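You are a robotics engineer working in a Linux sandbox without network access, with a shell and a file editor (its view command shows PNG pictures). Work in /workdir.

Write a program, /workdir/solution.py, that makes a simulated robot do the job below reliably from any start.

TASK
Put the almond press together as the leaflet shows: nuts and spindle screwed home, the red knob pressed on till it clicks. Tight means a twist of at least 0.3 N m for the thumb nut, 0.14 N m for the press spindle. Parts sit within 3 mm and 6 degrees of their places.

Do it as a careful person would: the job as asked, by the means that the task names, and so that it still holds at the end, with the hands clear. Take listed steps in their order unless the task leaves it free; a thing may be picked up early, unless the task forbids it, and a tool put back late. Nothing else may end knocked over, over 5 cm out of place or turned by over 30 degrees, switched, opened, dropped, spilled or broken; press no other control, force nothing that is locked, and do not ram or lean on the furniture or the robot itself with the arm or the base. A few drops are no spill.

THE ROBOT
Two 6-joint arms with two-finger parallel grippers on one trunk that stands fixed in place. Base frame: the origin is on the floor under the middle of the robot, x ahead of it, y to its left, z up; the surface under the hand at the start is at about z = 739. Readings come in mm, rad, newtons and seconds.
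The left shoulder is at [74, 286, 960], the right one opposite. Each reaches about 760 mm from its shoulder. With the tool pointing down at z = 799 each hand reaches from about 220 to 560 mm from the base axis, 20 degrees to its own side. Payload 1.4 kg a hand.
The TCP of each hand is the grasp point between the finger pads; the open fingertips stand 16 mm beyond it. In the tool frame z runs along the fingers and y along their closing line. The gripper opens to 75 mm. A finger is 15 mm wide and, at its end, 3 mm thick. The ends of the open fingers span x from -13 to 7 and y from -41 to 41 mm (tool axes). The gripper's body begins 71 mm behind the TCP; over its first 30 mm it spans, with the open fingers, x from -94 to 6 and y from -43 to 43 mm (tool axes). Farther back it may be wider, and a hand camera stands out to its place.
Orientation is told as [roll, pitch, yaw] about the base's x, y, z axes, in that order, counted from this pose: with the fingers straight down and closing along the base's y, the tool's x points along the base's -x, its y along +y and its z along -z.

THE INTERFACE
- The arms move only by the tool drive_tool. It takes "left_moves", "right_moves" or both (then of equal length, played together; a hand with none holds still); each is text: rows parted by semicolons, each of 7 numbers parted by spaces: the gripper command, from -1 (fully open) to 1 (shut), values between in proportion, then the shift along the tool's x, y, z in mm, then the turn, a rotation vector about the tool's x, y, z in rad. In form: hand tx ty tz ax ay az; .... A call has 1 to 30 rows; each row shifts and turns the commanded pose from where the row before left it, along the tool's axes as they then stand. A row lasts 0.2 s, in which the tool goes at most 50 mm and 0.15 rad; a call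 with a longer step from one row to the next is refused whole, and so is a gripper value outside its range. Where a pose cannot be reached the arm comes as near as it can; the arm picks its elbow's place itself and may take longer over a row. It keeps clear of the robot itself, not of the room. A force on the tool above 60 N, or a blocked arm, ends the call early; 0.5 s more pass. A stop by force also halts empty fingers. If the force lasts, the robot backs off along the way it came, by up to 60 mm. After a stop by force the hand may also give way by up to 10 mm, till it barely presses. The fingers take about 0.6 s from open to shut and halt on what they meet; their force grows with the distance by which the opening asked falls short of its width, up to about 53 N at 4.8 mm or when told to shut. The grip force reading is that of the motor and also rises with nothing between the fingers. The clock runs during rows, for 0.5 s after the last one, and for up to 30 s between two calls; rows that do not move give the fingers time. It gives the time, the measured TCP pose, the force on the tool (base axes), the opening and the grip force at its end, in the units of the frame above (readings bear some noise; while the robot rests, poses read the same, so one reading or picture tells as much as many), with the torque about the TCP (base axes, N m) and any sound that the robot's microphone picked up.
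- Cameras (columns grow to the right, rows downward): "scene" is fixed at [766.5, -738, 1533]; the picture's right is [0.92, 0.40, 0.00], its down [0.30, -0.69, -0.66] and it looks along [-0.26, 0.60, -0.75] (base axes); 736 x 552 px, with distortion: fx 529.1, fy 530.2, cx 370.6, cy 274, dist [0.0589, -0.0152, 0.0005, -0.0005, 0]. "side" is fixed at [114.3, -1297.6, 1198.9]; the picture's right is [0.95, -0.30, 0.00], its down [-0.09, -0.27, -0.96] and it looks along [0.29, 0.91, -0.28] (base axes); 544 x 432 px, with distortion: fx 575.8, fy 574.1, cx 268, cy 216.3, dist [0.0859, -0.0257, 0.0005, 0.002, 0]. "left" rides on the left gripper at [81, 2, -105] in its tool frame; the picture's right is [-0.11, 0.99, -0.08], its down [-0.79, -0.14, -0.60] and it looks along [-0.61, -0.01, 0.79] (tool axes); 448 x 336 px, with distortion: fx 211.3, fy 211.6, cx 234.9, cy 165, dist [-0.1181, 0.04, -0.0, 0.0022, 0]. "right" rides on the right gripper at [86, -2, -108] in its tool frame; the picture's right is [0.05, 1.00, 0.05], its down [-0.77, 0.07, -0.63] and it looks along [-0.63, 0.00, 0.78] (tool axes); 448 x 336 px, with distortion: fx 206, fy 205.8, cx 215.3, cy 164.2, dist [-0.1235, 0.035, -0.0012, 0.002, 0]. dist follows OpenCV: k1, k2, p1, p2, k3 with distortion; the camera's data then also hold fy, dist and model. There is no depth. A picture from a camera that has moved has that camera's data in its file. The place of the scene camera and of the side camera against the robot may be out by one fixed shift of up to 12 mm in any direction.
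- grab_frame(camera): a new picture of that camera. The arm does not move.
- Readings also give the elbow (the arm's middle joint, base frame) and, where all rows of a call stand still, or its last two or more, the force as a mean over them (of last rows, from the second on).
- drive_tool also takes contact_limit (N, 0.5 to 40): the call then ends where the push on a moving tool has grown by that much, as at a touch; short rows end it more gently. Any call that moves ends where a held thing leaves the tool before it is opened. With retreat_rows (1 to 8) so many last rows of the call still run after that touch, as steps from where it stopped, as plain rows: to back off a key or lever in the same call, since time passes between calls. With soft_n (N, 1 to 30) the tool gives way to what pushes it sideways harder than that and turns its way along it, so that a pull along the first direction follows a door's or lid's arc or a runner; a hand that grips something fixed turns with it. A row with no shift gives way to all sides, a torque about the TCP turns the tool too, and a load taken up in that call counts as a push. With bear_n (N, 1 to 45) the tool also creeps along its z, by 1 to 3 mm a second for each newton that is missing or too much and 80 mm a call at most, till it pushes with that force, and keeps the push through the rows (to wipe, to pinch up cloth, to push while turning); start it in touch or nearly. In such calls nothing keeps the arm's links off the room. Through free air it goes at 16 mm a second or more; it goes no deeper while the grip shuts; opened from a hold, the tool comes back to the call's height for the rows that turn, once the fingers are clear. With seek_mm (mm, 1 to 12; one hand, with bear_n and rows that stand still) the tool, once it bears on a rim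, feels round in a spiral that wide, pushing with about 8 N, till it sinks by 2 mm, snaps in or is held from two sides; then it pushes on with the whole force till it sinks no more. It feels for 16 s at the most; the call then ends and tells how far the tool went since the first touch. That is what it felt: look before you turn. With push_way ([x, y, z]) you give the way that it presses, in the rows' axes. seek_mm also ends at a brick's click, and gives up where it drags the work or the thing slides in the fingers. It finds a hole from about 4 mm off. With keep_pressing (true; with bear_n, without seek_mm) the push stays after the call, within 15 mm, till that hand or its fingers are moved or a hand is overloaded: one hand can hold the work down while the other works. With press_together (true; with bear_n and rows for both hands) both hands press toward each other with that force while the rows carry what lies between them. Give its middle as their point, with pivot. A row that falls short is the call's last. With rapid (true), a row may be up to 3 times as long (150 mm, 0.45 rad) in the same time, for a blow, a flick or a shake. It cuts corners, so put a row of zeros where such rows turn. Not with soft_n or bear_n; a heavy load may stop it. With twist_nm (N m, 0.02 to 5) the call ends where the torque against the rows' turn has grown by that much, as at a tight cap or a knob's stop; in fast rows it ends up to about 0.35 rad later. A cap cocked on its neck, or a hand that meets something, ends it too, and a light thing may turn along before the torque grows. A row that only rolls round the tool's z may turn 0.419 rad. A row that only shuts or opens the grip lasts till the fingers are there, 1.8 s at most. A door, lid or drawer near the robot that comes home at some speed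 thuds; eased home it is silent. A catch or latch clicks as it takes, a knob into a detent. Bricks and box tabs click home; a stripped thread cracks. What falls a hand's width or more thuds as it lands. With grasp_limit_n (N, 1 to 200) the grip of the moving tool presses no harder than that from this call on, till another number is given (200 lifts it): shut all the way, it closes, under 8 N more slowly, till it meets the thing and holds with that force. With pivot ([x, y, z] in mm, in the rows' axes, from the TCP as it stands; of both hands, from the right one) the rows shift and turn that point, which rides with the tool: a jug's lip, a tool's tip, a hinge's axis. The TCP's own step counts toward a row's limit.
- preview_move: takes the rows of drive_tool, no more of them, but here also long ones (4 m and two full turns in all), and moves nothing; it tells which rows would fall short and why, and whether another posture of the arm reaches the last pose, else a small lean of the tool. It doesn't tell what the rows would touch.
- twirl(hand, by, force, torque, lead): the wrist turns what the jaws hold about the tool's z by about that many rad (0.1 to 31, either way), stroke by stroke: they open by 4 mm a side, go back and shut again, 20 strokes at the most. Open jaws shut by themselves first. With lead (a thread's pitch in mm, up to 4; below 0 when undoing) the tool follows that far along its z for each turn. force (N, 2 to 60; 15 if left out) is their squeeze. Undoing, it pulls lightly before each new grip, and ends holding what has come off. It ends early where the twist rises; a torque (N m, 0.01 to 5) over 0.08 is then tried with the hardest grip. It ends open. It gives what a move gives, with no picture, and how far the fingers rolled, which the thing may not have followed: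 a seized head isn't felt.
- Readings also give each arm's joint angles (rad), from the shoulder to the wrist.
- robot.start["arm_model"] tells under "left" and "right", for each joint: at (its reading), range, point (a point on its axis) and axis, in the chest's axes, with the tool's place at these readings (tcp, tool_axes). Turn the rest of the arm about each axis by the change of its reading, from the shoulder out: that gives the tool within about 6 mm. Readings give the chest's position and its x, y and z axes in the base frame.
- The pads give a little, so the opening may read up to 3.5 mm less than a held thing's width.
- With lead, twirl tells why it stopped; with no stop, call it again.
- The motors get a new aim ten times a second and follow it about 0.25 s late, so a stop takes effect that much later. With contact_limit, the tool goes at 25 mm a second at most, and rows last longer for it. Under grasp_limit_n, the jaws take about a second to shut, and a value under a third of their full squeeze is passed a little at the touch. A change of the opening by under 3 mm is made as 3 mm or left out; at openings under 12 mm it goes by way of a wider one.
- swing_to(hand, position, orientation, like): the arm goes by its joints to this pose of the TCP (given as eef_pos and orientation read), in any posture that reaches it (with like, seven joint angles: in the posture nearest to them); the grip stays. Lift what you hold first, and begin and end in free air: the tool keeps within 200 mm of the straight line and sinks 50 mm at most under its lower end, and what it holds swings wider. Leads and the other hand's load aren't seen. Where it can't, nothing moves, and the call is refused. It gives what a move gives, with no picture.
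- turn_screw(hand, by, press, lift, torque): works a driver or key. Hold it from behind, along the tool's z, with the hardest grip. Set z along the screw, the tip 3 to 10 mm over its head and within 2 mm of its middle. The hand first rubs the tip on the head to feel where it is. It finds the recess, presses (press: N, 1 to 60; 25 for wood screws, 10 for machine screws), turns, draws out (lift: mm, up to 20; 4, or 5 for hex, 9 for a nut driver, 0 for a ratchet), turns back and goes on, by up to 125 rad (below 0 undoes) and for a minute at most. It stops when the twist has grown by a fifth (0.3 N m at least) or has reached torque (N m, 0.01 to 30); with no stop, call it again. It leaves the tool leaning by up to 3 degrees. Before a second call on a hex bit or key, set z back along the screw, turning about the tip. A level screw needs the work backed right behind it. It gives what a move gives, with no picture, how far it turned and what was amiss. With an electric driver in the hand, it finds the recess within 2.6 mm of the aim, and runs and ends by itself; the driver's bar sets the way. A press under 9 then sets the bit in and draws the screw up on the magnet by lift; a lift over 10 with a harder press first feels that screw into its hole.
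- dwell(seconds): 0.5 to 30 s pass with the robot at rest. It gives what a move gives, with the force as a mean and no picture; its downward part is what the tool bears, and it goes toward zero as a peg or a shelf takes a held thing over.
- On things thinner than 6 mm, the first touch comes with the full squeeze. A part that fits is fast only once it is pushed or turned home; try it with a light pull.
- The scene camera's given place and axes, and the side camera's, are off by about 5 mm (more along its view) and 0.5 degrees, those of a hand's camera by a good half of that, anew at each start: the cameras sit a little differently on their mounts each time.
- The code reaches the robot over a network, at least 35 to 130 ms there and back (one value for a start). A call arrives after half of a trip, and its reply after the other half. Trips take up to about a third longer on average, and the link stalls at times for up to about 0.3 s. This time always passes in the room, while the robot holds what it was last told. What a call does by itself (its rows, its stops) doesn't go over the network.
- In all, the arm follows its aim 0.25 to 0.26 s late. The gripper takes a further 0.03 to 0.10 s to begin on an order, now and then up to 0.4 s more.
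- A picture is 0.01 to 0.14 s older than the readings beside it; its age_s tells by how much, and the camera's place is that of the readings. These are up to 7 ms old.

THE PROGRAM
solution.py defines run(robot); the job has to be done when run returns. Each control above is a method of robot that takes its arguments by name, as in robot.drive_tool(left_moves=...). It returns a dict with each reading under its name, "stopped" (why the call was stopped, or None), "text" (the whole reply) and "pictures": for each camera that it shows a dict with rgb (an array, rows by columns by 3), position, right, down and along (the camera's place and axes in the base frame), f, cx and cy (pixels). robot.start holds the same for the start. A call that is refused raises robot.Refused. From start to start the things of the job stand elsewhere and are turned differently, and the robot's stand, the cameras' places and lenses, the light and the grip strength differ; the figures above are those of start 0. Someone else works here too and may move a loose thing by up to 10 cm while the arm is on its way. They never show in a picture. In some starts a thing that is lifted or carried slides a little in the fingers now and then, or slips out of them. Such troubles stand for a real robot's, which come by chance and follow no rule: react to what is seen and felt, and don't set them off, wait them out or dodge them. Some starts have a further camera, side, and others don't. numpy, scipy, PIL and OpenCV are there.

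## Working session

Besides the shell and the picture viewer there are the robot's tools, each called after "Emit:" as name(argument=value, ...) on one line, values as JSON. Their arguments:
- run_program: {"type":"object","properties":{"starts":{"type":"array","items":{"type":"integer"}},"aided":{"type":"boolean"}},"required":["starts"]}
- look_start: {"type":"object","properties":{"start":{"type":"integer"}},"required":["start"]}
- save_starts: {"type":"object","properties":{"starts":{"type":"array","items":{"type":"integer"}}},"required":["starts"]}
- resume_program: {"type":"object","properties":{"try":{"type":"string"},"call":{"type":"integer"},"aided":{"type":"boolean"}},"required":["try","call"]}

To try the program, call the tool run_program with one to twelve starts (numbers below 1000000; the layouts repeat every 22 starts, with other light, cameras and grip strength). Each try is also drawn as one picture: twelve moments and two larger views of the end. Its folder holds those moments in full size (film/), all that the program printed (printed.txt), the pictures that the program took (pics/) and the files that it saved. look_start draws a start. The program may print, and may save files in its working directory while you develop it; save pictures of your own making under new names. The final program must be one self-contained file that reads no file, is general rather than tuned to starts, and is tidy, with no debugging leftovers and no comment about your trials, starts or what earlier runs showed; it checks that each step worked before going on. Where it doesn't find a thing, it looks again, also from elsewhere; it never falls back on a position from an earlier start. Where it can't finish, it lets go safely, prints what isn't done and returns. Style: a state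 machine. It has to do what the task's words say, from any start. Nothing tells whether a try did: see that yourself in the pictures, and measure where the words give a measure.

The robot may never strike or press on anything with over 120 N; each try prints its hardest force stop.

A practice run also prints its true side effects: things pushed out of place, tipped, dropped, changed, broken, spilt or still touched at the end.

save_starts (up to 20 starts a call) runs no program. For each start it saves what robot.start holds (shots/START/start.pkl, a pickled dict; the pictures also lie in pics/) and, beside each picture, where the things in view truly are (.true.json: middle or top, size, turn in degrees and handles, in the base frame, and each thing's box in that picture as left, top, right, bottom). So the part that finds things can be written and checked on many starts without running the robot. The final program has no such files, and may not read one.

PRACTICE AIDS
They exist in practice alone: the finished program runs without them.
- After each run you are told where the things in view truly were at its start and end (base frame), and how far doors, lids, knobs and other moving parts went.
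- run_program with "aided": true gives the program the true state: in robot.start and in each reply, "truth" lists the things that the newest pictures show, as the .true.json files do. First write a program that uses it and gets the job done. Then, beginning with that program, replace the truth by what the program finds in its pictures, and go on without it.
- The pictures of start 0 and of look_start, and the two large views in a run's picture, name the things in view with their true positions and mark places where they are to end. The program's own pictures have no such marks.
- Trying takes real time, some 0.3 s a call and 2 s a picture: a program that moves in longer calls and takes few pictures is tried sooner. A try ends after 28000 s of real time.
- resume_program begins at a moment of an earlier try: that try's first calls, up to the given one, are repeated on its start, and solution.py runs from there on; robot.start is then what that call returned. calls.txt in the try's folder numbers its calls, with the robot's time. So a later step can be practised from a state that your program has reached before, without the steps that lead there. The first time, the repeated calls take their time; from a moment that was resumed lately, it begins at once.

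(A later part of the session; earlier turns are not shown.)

```bash
cd /workdir && cat src/00_head.py src/15_shapes.py src/40_arm.py
```

```text
"""Puts the almond press together as its leaflet shows."""

import collections
import contextlib
import copy
import functools
import itertools
import math

import cv2
import numpy as np
from scipy import ndimage
from scipy.spatial import ConvexHull
from scipy.spatial.transform import Rotation

PI = math.pi
UP = np.array([0.0, 0.0, 1.0])


# ---------------------------------------------------------------- poses

def turn(axis, angle):
    """Rotations about x, y or z (0, 1, 2) by one angle or by an array of them."""
    i, j = (axis + 1) % 3, (axis + 2) % 3
    R = np.zeros(np.shape(angle) + (3, 3))
    R[..., axis, axis] = 1
    R[..., i, i] = R[..., j, j] = np.cos(angle)
    R[..., j, i] = np.sin(angle)
    R[..., i, j] = -R[..., j, i]
    return R


rx, ry, rz = (functools.partial(turn, axis) for axis in range(3))


def rot(vector):
    return cv2.Rodrigues(np.array(vector, float))[0]


def rotvec(R):
    return Rotation.from_matrix(R).as_rotvec()


def swing(a, b):
    """The least rotation that turns the unit vector a into b."""
    axis = np.cross(a, b)
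    return rot(unit(axis) * math.atan2(norm(axis), a @ b))


def pose(R=np.eye(3), p=(0, 0, 0)):
    T = np.zeros(np.broadcast_shapes(R.shape[:-2], np.shape(p)[:-1]) + (4, 4))
    T[..., :3, :3], T[..., :3, 3], T[..., 3, 3] = R, p, 1
    return T


def shift(x=0.0, y=0.0, z=0.0):
    return pose(p=(x, y, z))


def inv(T):
    return pose(T[:3, :3].T, -T[:3, :3].T @ T[:3, 3])


def apply(T, points):
    origin = T[:3, 3] if T.ndim == 2 else T[..., None, :3, 3]
    return np.asarray(points, float) @ T[..., :3, :3].swapaxes(-1, -2) + origin


def nudge(T, twist):
    """T shifted by twist[:3] and turned about its own origin by twist[3:], in outer axes."""
    return pose(rot(twist[3:]) @ T[:3, :3], T[:3, 3] + twist[:3])


def gap(A, B):
    """The twist that nudges A onto B."""
    return np.concatenate([B[:3, 3] - A[:3, 3], rotvec(B[:3, :3] @ A[:3, :3].T)])


def norm(v):
    return np.linalg.norm(v, axis=-1)


def unit(v):
    return v / (norm(v)[..., None] + 1e-12)


def wrap(angle, period=2 * PI):
    return (angle + period / 2) % period - period / 2


def bearing(v):
    return math.atan2(v[1], v[0])


def heading(angle):
    return np.array([math.cos(angle), math.sin(angle), 0.0])


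def lean(T):
    """Angle between a pose's z axis and the vertical."""
    return math.acos(np.clip(T[2, 2], -1, 1))
# ---------------------------------------------------------------- the kit, at its nominal size

# In the base's axes x runs from rod to rod and the cup's shelf lies toward -y.
AXIS_Y, ROD_X, RING_Y = 33.6, 75.0, -60.4
SHELF_Z, BLOCK_Z, ROD_Z = 19.5, 70.5, 199.0

SHAPES = {
    "base": [box(WOOD, (-95, 95), (-95, 95), (0, SHELF_Z)), box(WOOD, (-95, 95), (-26.3, 95), (SHELF_Z, BLOCK_Z)),
             Round(BRASS, 30.5, SHELF_Z + 0.5, SHELF_Z + 2.5, 25.5, (0, RING_Y), "high"),
             *[Round(STEEL, 3.8, BLOCK_Z, ROD_Z, at=(s * ROD_X, AXIS_Y)) for s in (-1, 1)],
             *[Round(BRASS, 3.8, BLOCK_Z, 78, at=(s * x, y)) for s in (-1, 1) for x, y in ((13.3, -18.9), (38.2, 72.2))]],
    "cup": [Round(CREAM, 23.3, 0, 33.5, 21, rims="low"), Round(CREAM, 25.5, 33.5, 35.8, 21.5, rims="high"),
            Round(CREAM, 22, 0, 3, rims="")],
    "strainer": [Round(GREEN, 27.3, 14, 24.3, 24), Round(STEEL, 24, 14, 15, rims=""), Round(STEEL, 15, 0, 14, rims="")],
    "pan": [Round(GREEN, 48.5, 0, 22, 45.5), Round(GREEN, 46, 0, 3, rims=""), box(GREEN, (-8, 8), (-87.6, -46), (0.3, 11))],
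    "sieve": [Round(STEEL, 38.2, 0, 3.2), Round(STEEL, 4.5, 3.2, 19.8)],
    "basket": [Round(MESH, 36.5, 0, 55, 35, rims="low"), Round(MESH, 38, 55, 57, 35, rims="high")],
    "ram": [Round(WOOD, 34.1, 0, 9.5), Round(WOOD, 11.4, 9.5, 64)],
    "cap": [Round(BLACK, 15.6, 0, 12.5)],
    "tube": [Round(STEEL, 9.5, 0, 100), hole(4.5, 100)],
    "yoke": [box(GREEN, (-93.9, 93.9), (-15.3, 15.3), (0, 12.5)), Round(BRASS, 12.6, 12.5, 19.5), hole(6, 19.5),
             hole(4.7, 12.5, (-ROD_X, 0)), hole(4.7, 12.5, (ROD_X, 0))],
    "nut": [Round(BRASS, 14, 6, 15.5), Round(BRASS, 8.5, 0, 6, rims="low"), hole(3.5, 15.5)],
    "spindle": [Round(STEEL, 5, 0, 28, rims="low"), Round(STEEL, 6, 28, 55.5, rims=""), Round(STEEL, 13.1, 55.5, 69.5),
                Round(STEEL, 4.5, 69.5, 79.5, rims="high")],
    "knob": [Round(RED, 27.3, 0, 14.5)],
    "holder": [box(WOOD, (-91, 91), (-24.1, 24.1), (0, 27.8)), hole(6, 27.8, (62.7, 0))],
    "leaflet": [Hull(CREAM, [(x, y, z) for x in (-210, 210) for y, z in ((0, 0), (163, 266), (168, 263), (5, 0))],
                     [(0, 4), (0, 1), (4, 5), (1, 5)]),
                box(CREAM, (-190, 190), (8, 190), (0, 2), False)],
}
# The flanks of the lying spindle mirror the table, so from afar only a grey core of it shows.
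SPINDLE_CORE = [Round(SHINE, 5.5, -1, 55, rims="low"), Round(SHINE, 12, 55, 70), Round(SHINE, 4.5, 70, 80, rims="high")]


def finger(s):
    tip = [(8.9, 0, 14.7), (8.9, s * 1.0, 14.7), (-6.5, 0, 14.7), (-6.5, s * 1.0, 14.7)]
    knee = [(8.9, 0, -14.6), (8.9, s * 6.4, -14.6), (-26.2, 0, -14.6), (-26.2, s * 4, -14.6)]
    root = [(8.9, s * 23.5, -56), (-44.7, 0, -42), *itertools.product((8.9, -60), (0, s * 24), (-70,))]
    return [Hull(FINGER, tip + knee, [(0, 2), (1, 5), (2, 6)]), Hull(FINGER, knee + root, [(1, 4), (2, 5)]),
            box(FINGER, (-96, -50), (0, s * 22), (-68, -54), False)]


FINGERS = {s: finger(s) for s in (-1, 1)}
PALM = [box(FINGER, (-94, 7), (-48, 48), (-100, -61), False), Round(FINGER, 30, -200, -100, at=(-44, 0)),
        box(FINGER, (-15, 65), (-8, 8), (-124, -108), False)]
HAND_CAMERA = [box(FINGER, (-13, 13), (-13, 13), (-26, -2), False)]
# ---------------------------------------------------------------- the arms

class Trouble(Exception):
    """A step did not go as planned."""


class Slip(Trouble):
    """The jaws have lost their hold."""


WIDE_OPEN, HARDEST = 75.0, 200.0
ROW_TIME = 0.2
STIFFNESS = np.array([80.0, 80.0, 80.0, 10.0, 10.0, 10.0])  # N m per rad
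FRICTION = np.array([7, 6, 4, 20, 18, 16]) * 1e-3  # rad by which a moving joint trails its aim
FRICTION_PER_NM = np.array([0, 2.7, 2.7, 12, 12, 0]) * 1e-3

# How an arm truly stands against its readings: rows of six numbers, with their spreads.
MOUNT, OFFSET, FLEX, PLAY, SLACK = range(5)
ARM_ERRORS = np.array([[0, 0, -3, 0, -0.014, 0], [0] * 6, [0, 0, 0, 0.012, 0.012, 0],
                       [0.003, 0, 0, 0.001, 0.003, 0.002], [0] * 6])
ARM_SIGMAS = np.array([[10, 3, 4, 0.004, 0.006, 0], [0.01, 0.01, 0.01, 0.04, 0.03, 0.04],
                       [0, 0.001, 0.001, 0.008, 0.008, 0], [0.001, 0, 0, 0.001, 0.001, 0.001],
                       [0.002, 0.002, 0.003, 0.004, 0.003, 0.003]])

# Balls (x, y, z, radius) that cover a finger, y counted outward from its pad, and the rest of the hand.
FINGER_BALLS = np.array([
    (5.5, 1.5, 13.5, 2), (-5, 1.5, 13.5, 2), (0, 1.5, 13.5, 2), (5.5, 2, 5, 2.5), (-3, 2, 5, 2.5), (-12.5, 2, 5, 2.5),
    (5, 3, -5, 3), (-8, 3, -5, 3), (-22, 3, -5, 3), (4, 4, -15, 4), (-13, 4, -15, 4), (-31, 4, -15, 4),
    (2, 6, -27, 6), (-18, 6, -27, 6), (-41, 6, -27, 6), (-1, 9, -40, 9), (-26, 9, -40, 9), (-54, 9, -40, 9),
    (-3, 12, -56, 13), (-26, 12, -56, 13), (-48, 12, -56, 13), (-68, 12, -58, 13), (-87, 12, -61, 13)], float)
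HAND_BALLS = np.array([
    *[(x, y, -82, 20) for x in (-11, -44, -77) for y in (-30, 0, 30)],
    *[(-44, 0, z, 34) for z in (-115, -145, -175)], *[(x, 0, -116, 10) for x in (5, 25, 45, 65)]], float)


def eased(count):
    """Shares of a way, one for each row, that set out and arrive gently."""
    return (1 - np.cos(PI * np.arange(1, count + 1) / count)) / 2


def senses_along(start, path):
    """Which way each joint has to be pulled: before it sets out, and then at each point of the path."""
    senses = np.zeros((len(path) + 1, 6))
    for row, goal in zip(senses[1:], path):
        moves = abs(goal - start) > 7e-4
        row[:] = np.sign(goal - start) * moves
        start = np.where(moves, goal, start)
    for rows in (senses[::-1], senses):
        for before, row in zip(rows, rows[1:]):
            row[:] = np.where(row == 0, before, row)
    return senses


class Arm(Estimate):
    """One arm. Its methods speak of true poses and joint angles, and allow for the joints' friction."""

    def __init__(self, world, side, reply):
        super().__init__(world.belief, ARM_ERRORS, ARM_SIGMAS.ravel())
        self.world, self.side = world, side
        self.motor = self.angles_in(reply)
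        self.lash = np.zeros(6)
        self.extra_lag = np.zeros((2, 6))
        self.aim, self.adrift = None, False
        self.asked, self.opening = WIDE_OPEN, reply[f"{side}_opening"]
        self.held, self.slipped = None, False
        self.load, self.push = 0.0, np.zeros(6)
        self.lens = Picture(side, reply["pictures"][side])
        bracket = inv(forward(side, self.motor)[0]) @ self.lens.told
        self.camera = Frame(world.belief, self, bracket, [3, 3, 3, 0.005, 0.005, 0.005])

    # ---- where it is

    def angles_in(self, reply):
        q = np.array(reply[f"{self.side}_joint angles"], float)[[0, 1, 3, 4, 5, 6]] - [0, 0, 0, 0, PI / 2, 0]
        if self.side == "left":
            q[[0, 4, 5]] *= -1
        axes = Rotation.from_euler("xyz", reply[f"{self.side}_orientation"]).as_matrix() @ FINGERS_DOWN
        weights = np.repeat([0.007, 1.3], 3)
        J = weights[:, None] * jacobian(self.side, q)
        miss = weights * gap(forward(self.side, q)[0], pose(axes, reply[f"{self.side}_eef_pos"]))
        return q + np.linalg.solve(J.T @ J + np.eye(6), J.T @ miss)

    def read(self, reply):
        motor = self.angles_in(reply)
        moved, self.motor = motor - self.motor, motor
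        self.lash = np.clip(self.lash + moved / 0.003, -1, 1)
        keep = np.ones((5, 6))
        keep[SLACK] = math.exp(-norm(moved) / 0.5)
        self.value = self.value * keep
        self.loosen((ARM_SIGMAS * np.sqrt(1 - keep ** 2)).ravel(), keep.ravel())
        self.opening = reply[f"{self.side}_opening"]

    def correct(self, error):
        self.value = self.value + error.reshape(5, 6)

    def bias(self, q):
        return self.value[OFFSET] + self.value[FLEX] * own_weight(self.side, q) + self.value[SLACK]

    @property
    def q(self):
        return self.motor + self.bias(self.motor) - self.value[PLAY] * self.lash

    @property
    def mount(self):
        return nudge(pose(p=SHOULDER[self.side]), self.value[MOUNT]) @ pose(p=-SHOULDER[self.side])

    @property
    def T(self):
        return self.tool_at(self.q)

    def tool_at(self, q):
        return self.mount @ forward(self.side, q)[0]

    def solve(self, T):
        """Joint angles for tool poses; nan where they are out of reach."""
        q = inverse(self.side, inv(self.mount) @ T)
        motor = q - self.value[OFFSET]
        return np.where(((motor > JOINT_LOW) & (motor < JOINT_HIGH)).all(-1, keepdims=True), q, np.nan)

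    def twists(self):
        _, points, axes = forward(self.side, self.q)
        joints = turn_twists(apply(self.mount, points), axes)
        return self.link(np.hstack([pose_twists(np.eye(3), SHOULDER[self.side]), joints,
                                    joints * own_weight(self.side, self.motor), -joints * self.lash, joints]))

    def bodies(self, q=None):
        """The two fingers, then the rest of the arm, as they stand or at other joint angles."""
        T, points, axes = forward(self.side, self.q if q is None else q)
        T, (_, shoulder, elbow, wrist, knuckle, _) = self.mount @ T, apply(self.mount, points)
        crook = elbow + 58 * np.cross(unit(wrist - elbow), axes[2])
        limbs = ((knuckle, knuckle - 88 * axes[4], 32), (wrist - 35 * axes[3], wrist + 35 * axes[3], 34),
                 (crook, wrist, 30), (elbow - 45 * axes[2], elbow + 45 * axes[2], 45), (shoulder, elbow, 34))
        return [*(Body(FINGERS[s], T @ shift(y=s * self.opening / 2)) for s in (-1, 1)), Body(PALM, T),
                Body(HAND_CAMERA, T @ self.camera.value), *(limb(*ends) for ends in limbs)]

    def balls(self, q, opening):
        """Middles (n, m, 3) and radii (m) of balls that cover the arm at joint angles (n, 6) and one or n openings."""
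        T, points, axes = forward(self.side, q)
        hand = np.vstack([FINGER_BALLS * [1, -1, 1, 1], FINGER_BALLS, HAND_BALLS, [*apply(self.camera.value, [0, 0, -12]), 19]])
        parting = np.outer(np.repeat([-0.5, 0.5, 0], [len(FINGER_BALLS), len(FINGER_BALLS), len(HAND_BALLS) + 1]), [0, 1, 0])
        _, shoulder, elbow, wrist, knuckle, _ = points.swapaxes(0, 1)
        crook = elbow + 58 * np.cross(unit(wrist - elbow), axes[:, 2])
        limbs = [knuckle - 58 * axes[:, 4], *np.linspace(wrist, crook, 7), *np.linspace(elbow, shoulder, 7)[:4]]
        middles = np.concatenate([apply(T, hand[:, :3] + np.multiply.outer(opening, parting)), np.stack(limbs, 1)], 1)
        return apply(self.mount, middles), np.concatenate([hand[:, 3], np.full(len(limbs), 44.0)])

    # ---- moving it

    def give(self, q, wrench):
        """How far the aims have to lead for the TCP to exert a force (N) and a torque (N m)."""
        return jacobian(self.side, q).T @ (np.repeat([1e-3, 1.0], 3) * wrench) / STIFFNESS

    def lead(self, q, sense):
        """How far the aims have to lead for the joints to move in these senses."""
        band = FRICTION + FRICTION_PER_NM * abs(own_weight(self.side, q))
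        learnt = (self.extra_lag[0] * (1 - sense) + self.extra_lag[1] * (1 + sense)) / 2
        return sense * band + learnt + self.give(q, np.array([0, 0, self.load, 0, 0, 0]))

    def take_over(self):
        """Sets the aim, which rows only shift, to where the arm stands. Close to the robot's body that has to wait."""
        T = forward(self.side, np.clip(self.motor, JOINT_LOW, JOINT_HIGH))[0]
        self.aim, self.push, self.adrift = inverse(self.side, T), np.zeros(6), True
        orientation = Rotation.from_matrix(T[:3, :3] @ FINGERS_DOWN).as_euler("xyz")
        with contextlib.suppress(Trouble):
            self.world.call("swing_to", hand=self.side, position=T[:3, 3].tolist(), orientation=orientation.tolist())
            self.adrift = False

    def rows(self, aims):
        """Each row's text and the aim at its end."""
        last, before = self.aim, forward(self.side, self.aim)[0]
        for aim in aims:
            whole = gap(before, forward(self.side, aim)[0])
            for q in np.linspace(last, aim, 2 + int(max(norm(whole[:3]) / 45, norm(whole[3:]) / 0.135)))[1:]:
                after = forward(self.side, q)[0]
                numbers = [1 - 2 * self.asked / WIDE_OPEN, *gap(np.eye(4), inv(before) @ after)]
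                yield " ".join(f"{number:.6f}" for number in numbers), q
                before = after
            last = aim

    def send(self, aims, **options):
        rows = list(self.rows(np.clip(aims, JOINT_LOW - 0.015, JOINT_HIGH + 0.015)))
        for first in range(0, len(rows), 30):
            texts, ends = zip(*rows[first:first + 30])
            reply = self.world.call("drive_tool", **{f"{self.side}_moves": "; ".join(texts)}, **options)
            self.aim = ends[-1]
            if reply["stopped"] or ("out of reach" in reply["text"] and not options):
                why = reply["stopped"] or "out of reach"
                self.slipped = "left the tool" in why
                self.take_over()
                raise (Slip if self.slipped else Trouble)(f"the {self.side} arm stopped: {why}")

    def follow(self, path, settle=2, wrench=None, touching=False):
        """Moves through joint angles, one a row, and builds up `wrench` along the way."""
        play = self.value[PLAY]
        links = np.vstack([self.motor - play * self.lash, path - self.bias(path - self.value[OFFSET])])
        senses = senses_along(links[0], links[1:])
        motors = links + play * np.where(senses == 0, self.lash, senses)
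        aims = [motor + self.lead(motor, sense) for motor, sense in zip(motors, senses)]
        pushes = np.linspace(self.push, np.zeros(6) if wrench is None else wrench, len(aims))
        aims, self.push = [aim + self.give(aim, push) for aim, push in zip(aims, pushes)], pushes[-1]
        before = self.motor
        self.send(aims + aims[-1:] * settle)
        turned = np.where(senses[-1] > 0, links[-1] - links.min(0), links.max(0) - links[-1]) > 0.008
        self.lash = np.where(turned & (senses[0] != senses[-1]), senses[-1], self.lash)
        if self.adrift:
            self.take_over()
        elif wrench is None and not touching:
            self.learn(motors[-1] - self.motor, senses[-1], turned | ((self.motor - before) * senses[-1] > 0.0015))

    def learn(self, short, sense, moved):
        """Notes by how much the joints fell short; one that has not budged needs a little more yet."""
        if abs(short).max() > 0.07:
            self.take_over()
            raise Trouble(f"the {self.side} arm is held back")
        change = np.where(moved, 0.7 * short, sense * 0.0025)
        self.extra_lag = np.clip(self.extra_lag + change * [sense < 0, sense > 0], -0.03, 0.03)

    def line(self, T, speed):
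        """Joint angles along the straight way to T, at about `speed` mm/s."""
        start = self.T
        way = gap(start, T)
        count = max(2, math.ceil(max(norm(way[:3]), 200 * norm(way[3:])) / (speed * ROW_TIME)))
        return self.through([nudge(start, share * way) for share in eased(count)])

    def through(self, poses):
        path = self.solve(np.array(poses))
        if np.isnan(path[-1]).any():
            raise Trouble(f"the {self.side} arm does not reach there")
        return path[~np.isnan(path[:, 0])]

    def move(self, T, speed=60.0, within=None):
        """Goes straight to T, and mends what is left till the TCP is `within` so many mm."""
        self.follow(self.line(T, speed), settle=3 if within else 1)
        for _ in range(4 if within else 0):
            left = gap(self.T, T)
            if norm(left[:3]) < within and norm(left[3:]) < 0.012 * within:
                break
            self.follow(self.line(T, 15.0), settle=3)

    def pinpoint(self, T, spot):
        """Joint angles that put a spot of the tool's frame where it lies at the tool pose T.

        The turret and the elbow, which move in jerks, stay as they are.
        """
        q, free, asked = self.q, [1, 3, 4, 5], [0, 1, 2, 5]
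        for _ in range(3):
            now = self.tool_at(q) @ pose(p=spot)
            _, points, axes = forward(self.side, q)
            J = turn_twists(apply(self.mount, points) - now[:3, 3], axes)[asked][:, free] * [[1], [1], [1], [80]]
            miss = gap(now, T @ pose(p=spot))[asked] * [1, 1, 1, 80]
            q[free] += np.linalg.solve(J.T @ J + 200 * np.eye(4), J.T @ miss)
        return q

    def turn_joints(self, goal, rows, **options):
        self.follow(np.linspace(self.q, goal, rows + 1)[1:], **options)

    def reach(self, points):
        """Level distance from the shoulder."""
        return norm(np.asarray(points)[..., :2] - self.mount[:2, 3] - SHOULDER[self.side] @ self.mount[:2, :3].T)

    def shut(self, squeeze):
        self.asked, self.slipped = 0.0, False
        self.send([self.aim] * 3, grasp_limit_n=squeeze)

    def open(self, opening):
        """Opening from a hold may reset the robot's aim."""
        self.asked = min(opening, WIDE_OPEN)
        self.send([self.aim] * 2, grasp_limit_n=HARDEST)
        self.take_over()

    def relax(self):
        """Takes all push off the joints."""
        self.push = np.zeros(6)
        self.send(np.linspace(self.aim, self.motor + self.lead(self.motor, np.zeros(6)), 5)[1:])


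def limb(a, b, radius):
    along = unit(b - a)
    return Body([Round(FINGER, radius, 0, norm(b - a))], pose(swing(UP, along), a))
```

```bash
cd /workdir && cat src/90_job.py dev/x_job.py dev/hooks.py dev/stop.py; ls runs | tail -20
```

```text
# ---------------------------------------------------------------- the job

# The leaflet's steps: the part, what it goes on, its place there, and how deep it goes in or over.
STEPS = [
    ("cup", "base", (0, RING_Y, SHELF_Z + 1.3), 3), ("strainer", "cup", (0, 0, 21.5), 14),
    ("pan", "base", (0, AXIS_Y, BLOCK_Z + 1.2), 7), ("sieve", "pan", (0, 0, 4.5), 12), ("basket", "pan", (0, 0, 8), 8),
    ("ram", "basket", (0, 0, 0.5), 57), ("cap", "ram", (0, 0, 57), 8),
    *[("tube", "base", (x, AXIS_Y, BLOCK_Z + 1), 127.5) for x in (-ROD_X, ROD_X)], ("yoke", "base", (0, AXIS_Y, 172.7), 26.3),
    *[("nut", "base", (x, AXIS_Y, 193), 6) for x in (-ROD_X, ROD_X)],
    ("spindle", "yoke", (0, 0, -10.3), 30), ("knob", "spindle", (0, 0, 70.3), 9.3)]
PATIENCE = 70  # states that may pass without a step being ticked off


class Job:
    """The state machine. Each state is a method that does its step, checks it and returns the next state."""

    def __init__(self, robot):
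        self.world = world = World(robot)
        self.seats = [Seat(world, *step) for step in STEPS]
        self.state, self.patience = self.look_round, PATIENCE
        self.site = self.thing = self.plan = self.stopover = self.trouble = None
        self.cameras, self.failures = [], 0

    def step(self):
        self.patience -= 1
        try:
            self.state = self.state() if self.patience > 0 else self.stand_back()
        except (Trouble, ValueError) as trouble:
            self.state, self.trouble = self.recover, trouble

    def part(self):
        """The part for the leaflet's next step."""
        return next(thing for thing in self.world.all(self.seats[0].kind) if thing.seat in (None, self.seats[0]))

    def look_round(self):
        world = self.world
        for arm in world.arms.values():
            arm.take_over()
        for stray in (0.0, 0.3, 0.3):
            survey(world, stray)
            if world.known() == world.things:
                break
        for thing in (world.the("base"), self.part()):
            if not thing.found:
                self.trouble = f"the {thing.kind} is not to be seen"
                return self.stand_back
        return self.make_room

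    def make_room(self):
        """Clears the base's way to where the hands can work on it."""
        world, base = self.world, self.world.the("base")
        if not (base.found and self.part().found):
            return self.look_round
        self.site, in_way = choose_site(world)
        for self.thing in in_way:
            relay = plan_relay(world, Grips(world, self.thing), self.site)
            if relay:
                self.plan, self.stopover = relay
                return self.take
        if in_way:
            raise Trouble("the base's way cannot be cleared")
        return self.draw_base if norm(self.site[:3, 3] - base.at) > 0 else self.choose

    def draw_base(self):
        self.thing = self.world.the("base")
        drag(self.world, self.site)
        return self.make_room

    def choose(self):
        """Decides how the next part gets to its seat: at once, by a stopover, or after something has been shifted."""
        world, seat, self.thing = self.world, self.seats[0], self.part()
        ways = Grips(world, self.thing)
        self.plan, self.stopover = ways.plan(ways.fitting(seat)), None
        if self.plan:
            return self.take
        relay = plan_relay(world, ways, self.site, seat)
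        neighbour = None if ways.plan() else hindrance(world, self.thing)
        if neighbour:
            relay = plan_relay(world, Grips(world, neighbour), self.site)
        if not relay:
            self.plan = best_pull(world, ways)
            return self.pull
        self.thing, (self.plan, self.stopover) = neighbour or self.thing, relay
        return self.take

    def pull(self):
        draw_in(self.world, self.thing, self.plan)
        return self.make_room

    def take(self):
        make_way(self.plan.arm)
        self.failures = 0
        if not pick(self.plan, self.thing):
            return self.make_room
        return self.fit if self.stopover is None else self.put_aside

    def put_aside(self):
        arm = self.plan.arm
        set_down(arm, spare_places(arm) if self.failures else self.stopover @ grips(self.thing)[1])
        return self.make_room

    def fit(self):
        base = self.world.the("base")
        if not still_there(self.world, "scene", base):
            search(self.world, base)
        fitting = Fitting(self.plan.arm, self.seats[0])
        fitting.approach()
        fitting.enter()
        fitting.lower()
        if self.thing.kind in PAN_PLAY:
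            fitting.centre()
        fitting.release()
        self.cameras = fitting.cameras
        return self.check

    def check(self):
        """Sees whether the part sits right. One that is ajar is taken up again."""
        thing, cameras, self.cameras = self.thing, self.cameras, []
        if not inspect(self.world, thing, cameras):
            thing.seat = None
            return self.locate
        if not thing.seat.holds(thing):
            return self.make_room
        return self.screw if thing.kind in THREADED else self.press if thing.kind == "knob" else self.tick_off

    def screw(self):
        screwing = Screwing(self.world, self.thing)
        thread, strokes = screwing.thread, screwing.thread.travel / screwing.advance
        screwing.come()
        for count in range(int(1.5 * strokes) + 4):
            if screwing.left() > (0.3 if count < strokes - 1 else 1.5) and count < 1.5 * strokes:
                screwing.stroke()
            elif screwing.tighten() > thread.tight + 0.06 and screwing.left() < 2.5:
                withdraw(screwing.arm, 35)
                return self.tick_off
        raise Trouble(f"the {self.thing.kind} does not get tight")

    def press(self):
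        if not press_on(self.world, self.thing):
            raise Trouble("the knob has not clicked")
        return self.tick_off

    def tick_off(self):
        self.seats.pop(0)
        self.world.heard, self.world.whim, self.patience, self.thing = "", 0.0, PATIENCE, None
        return self.glance_round if self.seats else self.stand_back

    def glance_round(self):
        glance(self.world)
        return self.make_room

    def recover(self):
        """Gets the hands into free air. A part that is still held gets a second try, and then a new grip."""
        self.failures += 1
        self.world.whim += 0.7
        for arm in self.world.arms.values():
            back_off(arm)
        if any(arm.held for arm in self.world.arms.values()):
            return self.fit if self.stopover is None and self.failures < 2 else self.put_aside
        return self.make_room if not self.thing else self.check if self.thing.seat else self.locate

    def locate(self):
        """Finds a thing that may have got anywhere, its own seat included."""
        thing, seat = self.thing, self.seats[0]
        if thing is self.part() and thing.parent is self.world.table and norm((thing.at - seat.pose()[:3, 3])[:2]) < 15:
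            seat.take(thing)
            return self.check
        search(self.world, thing)
        return self.make_room

    def stand_back(self):
        for arm in self.world.arms.values():
            with contextlib.suppress(Trouble):
                if arm.held:
                    set_down(arm, spare_places(arm))
            with contextlib.suppress(Trouble):
                back_off(arm)
                make_way(self.world.other(arm))
        if self.seats:
            print(f"Not fitted: {', '.join(seat.kind for seat in self.seats)}. Last trouble: {self.trouble}.")


def run(robot):
    job = Job(robot)
    while job.state:
        job.step()
import sys,os,time,pickle,traceback,re; sys.path.insert(0,'/workdir/dev')
exec(open('/workdir/dev/aids.py').read())
np.set_printoptions(precision=1,suppress=True,linewidth=200)
USUAL=re.compile(r'^(t:|left_|right_|chest |left joints allow|right joints allow)')
class D: n=0; last=None; lastn=0; truth={}; pending=[]; w=None; f=None; depth=0; job=None; ov=True
def log(*a): print('%4d %5.0f'%(D.n,D.last['t']),' '*D.depth+' '.join(str(x) for x in a),file=D.f,flush=True)
SURVEY=[]
class Dev:
    def __init__(s,r): s.r=r; s.start=r.start; s.Refused=r.Refused
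    def __getattr__(s,name):
        f=getattr(s.r,name)
        def g(**kw):
            if name!='grab_frame': flush()
            try: r=f(**kw)
            except s.Refused as e: log('REFUSED',name,e); raise
            D.n+=1
            if D.n<=30 and s.start['t']==0:
                SURVEY.append((name,kw,r))
                if D.n==30: pickle.dump([('start',{},s.start)]+SURVEY,open('log.pkl','wb')); SURVEY.clear()
            if name!='grab_frame':
                D.last,D.lastn=r,D.n
                odd=[l for l in r['text'].splitlines() if l.strip() and not USUAL.match(l) and not ('out of reach' in l and 'grasp_limit_n' in kw)]
                if odd: log('[%s]'%name,' | '.join(odd)[:400])
            if r.get('truth'):
                new={}
                for t in r['truth']: new.setdefault(t['name'],[]).append(dict(t,n=D.n))
                for k,v in new.items(): D.truth[k]=v+[o for o in sorted(D.truth.get(k,[]),key=lambda o:-min(math.dist(o['centre'],x['centre']) for x in v))][:max(0,len(D.truth.get(k,[]))-len(v))]
            return r
        return g
def flush():
    for n,p in D.pending:
        if D.ov and D.w.known(): cv2.imwrite('ov%04d_%s.jpg'%(n,p.camera),overlay(D.w,p)[...,::-1])
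    D.pending=[]
def key(r): return '%.1f_%s'%(r['t'],'_'.join('%.0f'%x for x in [*r['left_eef_pos'],*r['right_eef_pos']]))
def true_of(t):
    c=[x for v in D.truth.values() for x in v if KIND.get(x['name'])==t.kind]
    return min(c,key=lambda x:math.dist(x['centre'],centre(t))) if c else None
def err(t):
    x=true_of(t); return centre(t)-x['centre'] if x else np.full(3,np.nan)
def tell(t,ref=None):
    x=true_of(t); ref=ref or D.w.the('base')
    s='%s at %s lean %.1f'%(t.kind,t.at.round(),np.degrees(lean(t.T)))
    if x: s+=' | relerr %s tilt %s yaw %s/%.0f%s'%(err(t)-(err(ref) if ref is not t else 0),x['tilt'],x['yaw'],np.degrees(bearing(t.T[:3,0])),'' if x['n']>=D.lastn else ' STALE')
    return s
class Pk(pickle.Pickler):
    def persistent_id(s,o):
        if isinstance(o,Dev): return 'ROBOT'
        if isinstance(o,type) and globals().get(o.__name__) is o and o.__module__==Job.__module__: return o.__name__
class Upk(pickle.Unpickler):
    def persistent_load(s,n): return D.robot if n=='ROBOT' else globals()[n]
def wrapf(owner,name,after=None,before=None):
    f=owner[name] if isinstance(owner,dict) else getattr(owner,name)
    def g(*a,**k):
        if before: log('>',name,before(*a,**k))
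        D.depth+=1
        try: r=f(*a,**k)
        finally: D.depth-=1
        if after: log('<',name,after(r,*a,**k))
        return r
    g.__name__=name
    if isinstance(owner,dict): owner[name]=g
    else: setattr(owner,name,g)
_picture=World.picture
def picture(s,c):
    p=_picture(s,c); D.pending.append((D.n,p)); return p
World.picture=picture
def force(a): return 'F %s M %s'%(np.array(D.last[a.side+'_ft_force']),D.last[a.side+'_wrist_torque'])
G=globals()
exec(open('/workdir/dev/hooks.py').read())
def run(robot):
    D.f=open('dev.log','w'); D.robot=R=Dev(robot); D.last=robot.start
    if robot.start['t']>0:
        import glob
        vec=lambda k:np.array([float(x) for x in k.split('_')]); me=vec(key(robot.start))
        path=min(glob.glob('/workdir/ck/*.pkl'),key=lambda p:norm((vec(p.split('/')[-1][:-4])-me)*[3,1,1,1,1,1,1]))
        job,D.n,D.truth=Upk(open(path,'rb')).load(); D.lastn=D.n; job.world.read(robot.start); log('RESUME',path,key(robot.start)); refresh(job)
    else: job=Job(R)
    D.w,D.job=job.world,job
    try:
        while job.state:
            flush(); w=job.world; w.reply={k:v for k,v in w.reply.items() if k!='pictures'}
            path='/workdir/ck/%s.pkl'%key(D.last)
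            if D.n and not os.path.exists(path): Pk(open(path,'wb')).dump((job,D.lastn,D.truth))
            log('== %s %s (ck %d) cpu %.0f'%(job.state.__name__,job.thing.kind if job.thing else '',D.lastn,time.process_time()))
            if stop_at(job): break
            job.step()
    except Exception: log(traceback.format_exc()); print(traceback.format_exc()[-300:])
    for c in ('left','right','scene'): job.world.picture(c)
    flush(); log('END')
    for t in job.world.known():
        if t.seat: log(tell(t),'seat off',t.at-t.seat.pose()[:3,3],true_of(t) and true_of(t)['foot_top_z'])
def off(f): return 'off %s h %.1f %s'%((f.thing.at-f.seat.pose()[:3,3])[:2],f.height(),force(f.arm))
wrapf(G,'survey',lambda r,w,*a,**k:'size %.3f level %.1f '%(w.size,w.level)+tell(w.the('base')))
wrapf(G,'choose_site',lambda r,w:(r[0][:2,3],[t.kind for t in r[1]]))
wrapf(G,'still_there',lambda r,w,c,t:(r,tell(t),'size %.3f level %.1f'%(w.size,w.level)))
wrapf(World,'track',lambda r,w,p,t,d:(t.kind,r and round(r,2)))
wrapf(G,'measure',lambda r,w,c,ts:' '.join('%s %.2f'%(t.kind,q) for t,q in r.items())+(' '+tell(ts[0]) if len(ts)==1 else ''))
wrapf(G,'grasp',lambda r,a,T,*x:'%s miss %s open %.1f tilt %.0f q %s %s'%(a.side,gap(a.T,T)[:3],a.opening,180-np.degrees(lean(T)),a.q,force(a)))
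wrapf(Arm,'move',lambda r,a,T,**k:gap(a.T,T)*[1,1,1,57,57,57])
wrapf(G,'carry',lambda r,a,T:tell(a.held)+' q %s'%a.q)
wrapf(G,'search',lambda r,w,t:tell(t),lambda w,t:t.kind)
wrapf(G,'look_at',lambda r,a,p,*x,**k:(r,'dist %.0f'%norm(a.camera.T[:3,3]-p)))
wrapf(Fitting,'watch',lambda r,f:off(f)+' '+tell(f.thing,f.seat.host))
for n in ('line_up','dip','lower'): wrapf(Fitting,n,lambda r,f,*a:off(f))
def truez(t):
    x=true_of(t); b=true_of(D.w.the('base')); return 'true %s yaw %s tilt %s base %s %s'%(x['foot_top_z'],x['yaw'],x['tilt'],b['centre'][:2],b['yaw']) if x else ''
wrapf(Screwing,'stroke',lambda r,s,*a:'left %.1f %s'%(s.left(),truez(s.thing)))
TW=[]
_tw=Screwing.twist
def tw(s): TW.append('%.2f'%_tw(s)); return _tw(s)
Screwing.twist=tw
wrapf(Screwing,'tighten',lambda r,s:'%.2f left %.1f %s\n%d '%(r,s.left(),truez(s.thing),D.n)+' '.join(TW.pop(0) for _ in list(TW)))
wrapf(G,'press_on',lambda r,w,t:(r,truez(t)))
def refresh(job):
    for a in job.world.arms.values(): a.__dict__.setdefault('push',np.zeros(6))
    job.seats=[Seat(job.world,k,h,p,d) for k,h,p,d in STEPS][len(STEPS)-len(job.seats):]
def stop_at(job): return False
wrapf(G,'inspect',lambda r,w,t,c:(r,t.seat.holds(t),'miss',gap(t.seat.nearest(t),t.T)*[1,1,1,57,57,57],tell(t,t.seat.host)))
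wrapf(G,'draw_in',lambda r,w,t,p:'want %s'%p.outcome[:2,3],lambda w,t,p:'%s %s way %s tilt %.0f'%(tell(t),p.arm.side,p.way,180-np.degrees(lean(p.tool))))
wrapf(G,'set_down',lambda r,a,t:tell(D.job.thing))
wrapf(Job,'recover',None,lambda j:'TROUBLE %s'%j.trouble)
def _sceneq(j):
    w=j.world; p=w.picture('scene'); sv=w.belief.save(); q=w.anchor(p); w.belief.restore(sv)
    return 'SQ '+' '.join('%s:%.2f:%.0f'%(t.kind,v,norm((err(t)-err(w.the('base')))[:2])) for t,v in q.items() if not t.seat)
wrapf(G,'weed',lambda r,w,v:'missing %s wrong %s'%([t.kind for t in missing(w)],[t.kind for t in w.known() if norm(err(t)[:2])>25]))
def stack():
    b=true_of(D.w.the('base')); R=rz(np.radians(b['yaw']))[:2,:2]; out=[]
    for k in ('pan','sieve','basket','ram','cap'):
        t=D.w.the(k); x=true_of(t)
        if x and (t.seat or t.parent is not D.w.table):
            c=np.array(x['centre'][:2])+(k=='pan')*19.7*D.w.size*heading(np.radians(x['yaw']+90))[:2]
            out.append('%s %s/%s'%(k,(c-b['centre'][:2])@R-[0,AXIS_Y*D.w.size],apply(inv(D.w.the('base').point(y=AXIS_Y)),t.at)[:2]))
    return 'true/est '+' '.join(out)
wrapf(Fitting,'shove',lambda r,f,p:'short %s h %.1f'%((p-f.thing.at)[:2],f.height()))
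wrapf(Fitting,'centre',lambda r,f:stack() if D.truth else '')
wrapf(Job,'glance_round',lambda r,j:stack() if D.truth and 6<len(j.seats)<12 else '')
_follow=Arm.follow
def follow(a,path,settle=2,wrench=None,touching=False):
    _follow(a,path,settle,wrench,touching)
    if wrench is not None and D.job.state.__name__=='draw_base': log('pull',wrench[:3],'tcp',a.T[:3,3],'ahead of goal',gap(a.tool_at(path[-1]),a.T)*[1,1,1,57,57,57],force(a))
Arm.follow=follow
if os.path.exists('/workdir/dev/stop.py'): exec(open('/workdir/dev/stop.py').read())
def stop_at(job): return len(job.seats)<8
025_start91
025_start95
026_start104
026_start107
026_start91
026_start95
027_start110
027_start112
027_start117
027_start126
028_start114
028_start115
028_start117
028_start126
029_start114
029_start118
029_start119
029_start122
030_start118
031_start118
```

```bash
cd /workdir && grep -n -E "pull|draw_base|measure|grasp|TROUBLE|choose_site|still" runs/031_start118/dev.log | cut -c1-220 | head -70; ls runs/031_start118 | head -30
```

```text
3: 149   330 < choose_site (array([350., 160.]), [])
4: 149   330 == draw_base base (ck 149) cpu 0
6: 152   342 < still_there (True, 'base at [460. 153. 732.] lean 0.0 | relerr [-7.7 -0.3 -0.2] tilt 0 yaw 85.0/85', 'size 1.009 level 731.6')
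8: 155   348 < grasp left miss [-0.4  0.1 -0.7] open 33.9 tilt 35 q [-0.4  0.5  2.   0.1 -0.2 -0.2] F [0.  1.3 3.8] M [-0.42, 0.07, -0.1]
9: 156   350 pull [-3.   0.2 -7.6] tcp [470.5 150.2 820.1] ahead of goal [11.  -2.2 -0.5 -0.7 -2.5 -0. ] F [14.7 -4.1 -0.3] M [0.27, 0.18, -0.09]
10: 157   350 < measure base 0.80 base at [460. 152. 732.] lean 0.0 | relerr [-7.6 -0.8 -0.2] tilt 0 yaw 85.0/85
11: 158   352 pull [-5.1  0.4 -7.9] tcp [467.9 149.5 819.8] ahead of goal [13.2 -2.9 -0.9 -0.8 -2.7 -0.2] F [19.5 -3.5 -0.1] M [0.12, -0.3, -0.19]
12: 159   352 < measure base 0.78 base at [459. 153. 732.] lean 0.0 | relerr [-8.6  0.2 -1.2] tilt 0 yaw 85.0/85
13: 160   354 pull [-8.6  0.5 -7.9] tcp [454.7 152.  822.9] ahead of goal [11.  -1.8  2.2 -0.8 -2.9  0.3] F [18.9 -2.4 -1.3] M [-0.07, -0.26, -0.12]
14: 161   354 < measure base 0.62 base at [449. 161. 732.] lean 0.0 | relerr [-7.3  5.9 -5.2] tilt 3 yaw 85.0/86
15: 162   357 pull [-11.9  -0.1  -7.9] tcp [434.3 152.  837.6] ahead of goal [21.4 -7.2 16.9 -1.4 -5.3 -0.3] F [21.6 -2.5  3.5] M [0.18, -0.37, -0.17]
16: 163   357 < measure base 0.20 base at [428. 161. 732.] lean 0.0 | relerr [ -5.7   4.  -18.2] tilt 14 yaw 85.0/86
18: 168   364 < still_there (False, 'base at [428. 161. 732.] lean 0.0 | relerr [-31.7   6.   -0.2] tilt 0 yaw 85.0/86', 'size 1.009 level 731.5')
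26: 174   380 < choose_site (array([350., 160.]), [])
27: 174   380 == draw_base base (ck 173) cpu 8
29: 177   398 < still_there (True, 'base at [460. 160. 732.] lean 0.0 | relerr [-8.1 -0.4 -0.5] tilt 0 yaw 90.0/90', 'size 1.009 level 731.3')
31: 182   408 < grasp left miss [ 0.2 -0.  -1.1] open 33.9 tilt 20 q [-0.3  0.6  1.6  0.5 -0.1 -0.3] F [ 2.9 -1.2  9.4] M [0.02, 0.2, -0.11]
32: 183   410 pull [-3.   0.  -5.7] tcp [471.6 159.  820.8] ahead of goal [10.2 -0.7  0.7 -0.3 -2.8  0.2] F [8.1 0.2 3.6] M [-0.05, 0.13, -0.15]
33: 184   410 < measure base 0.82 base at [460. 159. 732.] lean 0.0 | relerr [-8.1 -0.8 -0.5] tilt 0 yaw 90.0/90
34: 185   412 pull [-5.1  0.  -6.1] tcp [470.2 158.1 820.8] ahead of goal [13.8 -1.2  0.6 -0.4 -3.1  0. ] F [17.  -1.6  2.7] M [0.5, 0.45, -0.12]
35: 186   412 < measure base 0.81 base at [460. 159. 732.] lean 0.0 | relerr [-7.9 -1.  -0.4] tilt 0 yaw 90.0/90
36: 187   414 pull [-8.8  0.1 -6.1] tcp [463.8 157.1 820.9] ahead of goal [17.1 -2.2  0.7 -0.6 -4.1 -0.5] F [20.  -2.1 -0.3] M [0.38, -0.08, -0.18]
37: 188   414 < measure base 0.63 base at [456. 161. 732.] lean 0.0 | relerr [-8.6  0.9 -2.5] tilt 1 yaw 89.0/90
38: 189   416 pull [-13.5  -0.1  -6.3] tcp [447.  154.7 830.5] ahead of goal [24.1 -5.7 10.4 -1.  -6.  -1.5] F [20.2 -0.6  4.8] M [0.25, -0.42, -0.29]
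39: 190   416 < measure base 0.29 base at [440. 159. 732.] lean 0.0 | relerr [ -8.3   0.6 -11.5] tilt 8 yaw 88.0/90
41: 195   423 < still_there (True, 'base at [455. 157. 732.] lean 0.0 | relerr [-8.3 -1.1 -0.1] tilt 0 yaw 88.0/88', 'size 1.010 level 731.4')
43: 195   423 < choose_site (array([350., 160.]), [])
44: 195   423 == draw_base base (ck 194) cpu 12
46: 197   429 < still_there (True, 'base at [454. 157. 732.] lean 0.0 | relerr [-8.6 -1.3  0.2] tilt 0 yaw 88.0/89', 'size 1.010 level 731.2')
48: 201   436 < grasp left miss [ 0.7 -0.4  0.5] open 33.9 tilt 41 q [-0.4  0.4  2.1 -0.1 -0.2 -0.3] F [0.4 1.2 3.3] M [-0.5, -0.11, -0.15]
49: 202   438 pull [-3.   0.1 -8.2] tcp [461.9 155.3 819.4] ahead of goal [ 9.  -1.5 -1.4 -0.3 -1.8 -0.3] F [16.7 -2.5  0. ] M [0.33, 0.12, -0.28]
50: 203   438 < measure base 0.73 base at [454. 157. 732.] lean 0.0 | relerr [-8.5 -1.3 -0.8] tilt 0 yaw 88.0/89
51: 204   440 pull [-4.9  0.2 -8.4] tcp [456.9 156.  818.5] ahead of goal [ 9.9 -1.  -2.3 -0.2 -1.8 -0.2] F [18.7 -2.7 -1.2] M [0.13, -0.23, -0.24]
52: 205   440 < measure base 0.72 base at [452. 159. 732.] lean 0.0 | relerr [-8.3  1.1 -1.8] tilt 1 yaw 88.0/89
53: 206   442 pull [-7.9  0.1 -8.4] tcp [446.6 154.9 824.6] ahead of goal [11.4 -4.1  3.8 -0.5 -2.7 -0.7] F [18.5 -3.1 -1.6] M [0.11, -0.37, -0.26]
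54: 207   442 < measure base 0.37 base at [441. 158. 732.] lean 0.0 | relerr [-7.5  0.  -7.8] tilt 5 yaw 88.0/89
57: 209   445 > recover TROUBLE the left arm stopped: out of reach
66: 219   465 < choose_site (array([350., 160.]), [])
67: 219   465 == draw_base base (ck 218) cpu 18
69: 222   481 < still_there (True, 'base at [456. 182. 732.] lean 0.0 | relerr [-7.6 -1.3 -0.3] tilt 0 yaw 92.0/92', 'size 1.010 level 731.5')
71: 229   494 < grasp left miss [ 0.9 -0.2 -0.3] open 33.9 tilt 28 q [-0.3  0.5  1.9  0.3 -0.2 -0.3] F [-3.2  2.8  9.7] M [-0.53, -0.01, -0.35]
72: 230   496 pull [-2.9 -0.6 -6.7] tcp [466.8 181.4 820.6] ahead of goal [ 9.8  2.1  0.  -0.2 -2.6  0.3] F [13.1 -0.1  2.8] M [0.01, 0.41, -0.3]
73: 231   496 < measure base 0.80 base at [456. 181. 732.] lean 0.0 | relerr [-8.  -1.5 -0.3] tilt 0 yaw 92.0/92
74: 232   498 pull [-5.1 -1.  -7. ] tcp [464.3 179.9 820.7] ahead of goal [12.6  1.9  0.1 -0.3 -3.1  0. ] F [14.3  1.2  0. ] M [0.24, -0.09, -0.23]
75: 233   498 < measure base 0.80 base at [455. 182. 732.] lean 0.0 | relerr [-7.6 -1.2 -1.3] tilt 0 yaw 92.0/92
76: 234   500 pull [-8.4 -1.7 -7.1] tcp [453.8 186.1 819.3] ahead of goal [12.5  9.8 -1.3 -0.  -3.   4.2] F [17.   4.6  0.1] M [-0.65, -0.29, 0.01]
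77: 235   500 < measure base 0.77 base at [447. 187. 732.] lean 0.0 | relerr [-7.1 -1.5 -0.2] tilt 0 yaw 97.0/97
78: 236   503 pull [-12.3  -3.5  -7.1] tcp [431.5 175.6 827.1] ahead of goal [17.4  1.2  6.4 -0.4 -4.3  0.1] F [22.   3.1  1.3] M [0.06, -0.43, 0.01]
79: 237   503 < measure base 0.37 base at [424. 177. 732.] lean 0.0 | relerr [-8.5 -2.1 -8.2] tilt 6 yaw 93.0/97
80: 238   505 pull [-17.5  -4.   -7.2] tcp [411.4 178.1 834.3] ahead of goal [20.4 11.7 13.7  0.2 -5.4  4.5] F [21.8  9.4  7.7] M [-0.58, -0.47, -0.08]
81: 239   505 < measure base 0.22 base at [404. 179. 732.] lean 0.0 | relerr [ -8.6  -4.6 -15.2] tilt 11 yaw 97.0/97
83: 244   512 < still_there (False, 'base at [419. 183. 732.] lean 0.0 | relerr [-12.7  -3.9  -0.3] tilt 0 yaw 98.0/94', 'size 1.009 level 731.8')
91: 250   527 < choose_site (array([424.4, 186.4]), [])
95: 253   540 < still_there (True, 'cup at [469. 329. 732.] lean 0.0 | relerr [-0.8  0.  -0.3] tilt 0 yaw 51.0/0', 'size 1.009 level 732.0')
97: 260   553 < grasp left miss [-2.8 -0.1 -2.6] open 50.6 tilt 10 q [ 0.1  0.7  1.6  0.7 -0.2 -1.3] F [2.3 0.6 0.7] M [-0.07, 0.01, -0.08]
100: 262   556 < still_there (True, 'base at [424. 187. 731.] lean 0.0 | relerr [-7.7 -0.4 -0.5] tilt 0 yaw 98.0/98', 'size 1.010 level 731.5')
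104: 270   575  < measure base 0.83 cup 1.00
107: 275   580  < measure base 0.87 cup 0.94
113: 288   598  < measure base 0.84 cup 0.92
119: 289   598 < choose_site (array([425.4, 187.4]), [])
123: 294   617 < still_there (True, 'strainer at [166. 528. 731.] lean 0.0 | relerr [-3.7  1.3 -0.7] tilt 0 yaw -36.0/-0', 'size 1.011 level 730.8')
125: 298   625 < grasp left miss [ 0.2 -1.1 -0. ] open 55.0 tilt 0 q [ 1.1  0.4  2.3  0.4 -0.   0.5] F [2.8 1.8 1.4] M [-0.06, 0.09, 0.02]
128: 300   627 < still_there (True, 'base at [425. 187. 731.] lean 0.0 | relerr [-7.4  0.3 -0.9] tilt 0 yaw 98.0/98', 'size 1.011 level 730.7')
132: 308   644  < measure base 0.90 cup 0.89 strainer 0.92
135: 313   648  < measure base 0.89 cup 0.91 strainer 0.97
141: 325   665  < measure base 0.90 cup 0.93 strainer 0.92
147: 326   665 < choose_site (array([425. , 187.4]), [])
151: 331   683 < still_there (True, 'pan at [283. 704. 732.] lean 0.0 | relerr [-3.1  1.3 -1.1] tilt 0 yaw -34.0/-35', 'size 1.010 level 731.8')
153: 335   690 < grasp left miss [-0.7  0.2  0. ] open 3.5 tilt 28 q [ 0.9  1.   1.2  0.8 -0.5 -1.2] F [3.8 5.9 0.6] M [-0.09, 0.06, -0.05]
156: 337   693 < still_there (True, 'base at [425. 187. 732.] lean 0.0 | relerr [-7.3  0.   0.4] tilt 0 yaw 98.0/98', 'size 1.010 level 731.8')
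calls.txt
dev.log
film
film.png
ov0152_left.jpg
ov0157_scene.jpg
ov0159_scene.jpg
ov0161_scene.jpg
ov0163_scene.jpg
ov0168_left.jpg
ov0170_scene.jpg
ov0172_left.jpg
ov0174_left.jpg
ov0177_left.jpg
ov0184_scene.jpg
ov0186_scene.jpg
ov0188_scene.jpg
ov0190_scene.jpg
ov0195_left.jpg
ov0197_left.jpg
ov0203_scene.jpg
ov0205_scene.jpg
ov0207_scene.jpg
ov0215_scene.jpg
ov0217_left.jpg
ov0219_left.jpg
ov0222_left.jpg
ov0231_scene.jpg
ov0233_scene.jpg
ov0235_scene.jpg
```

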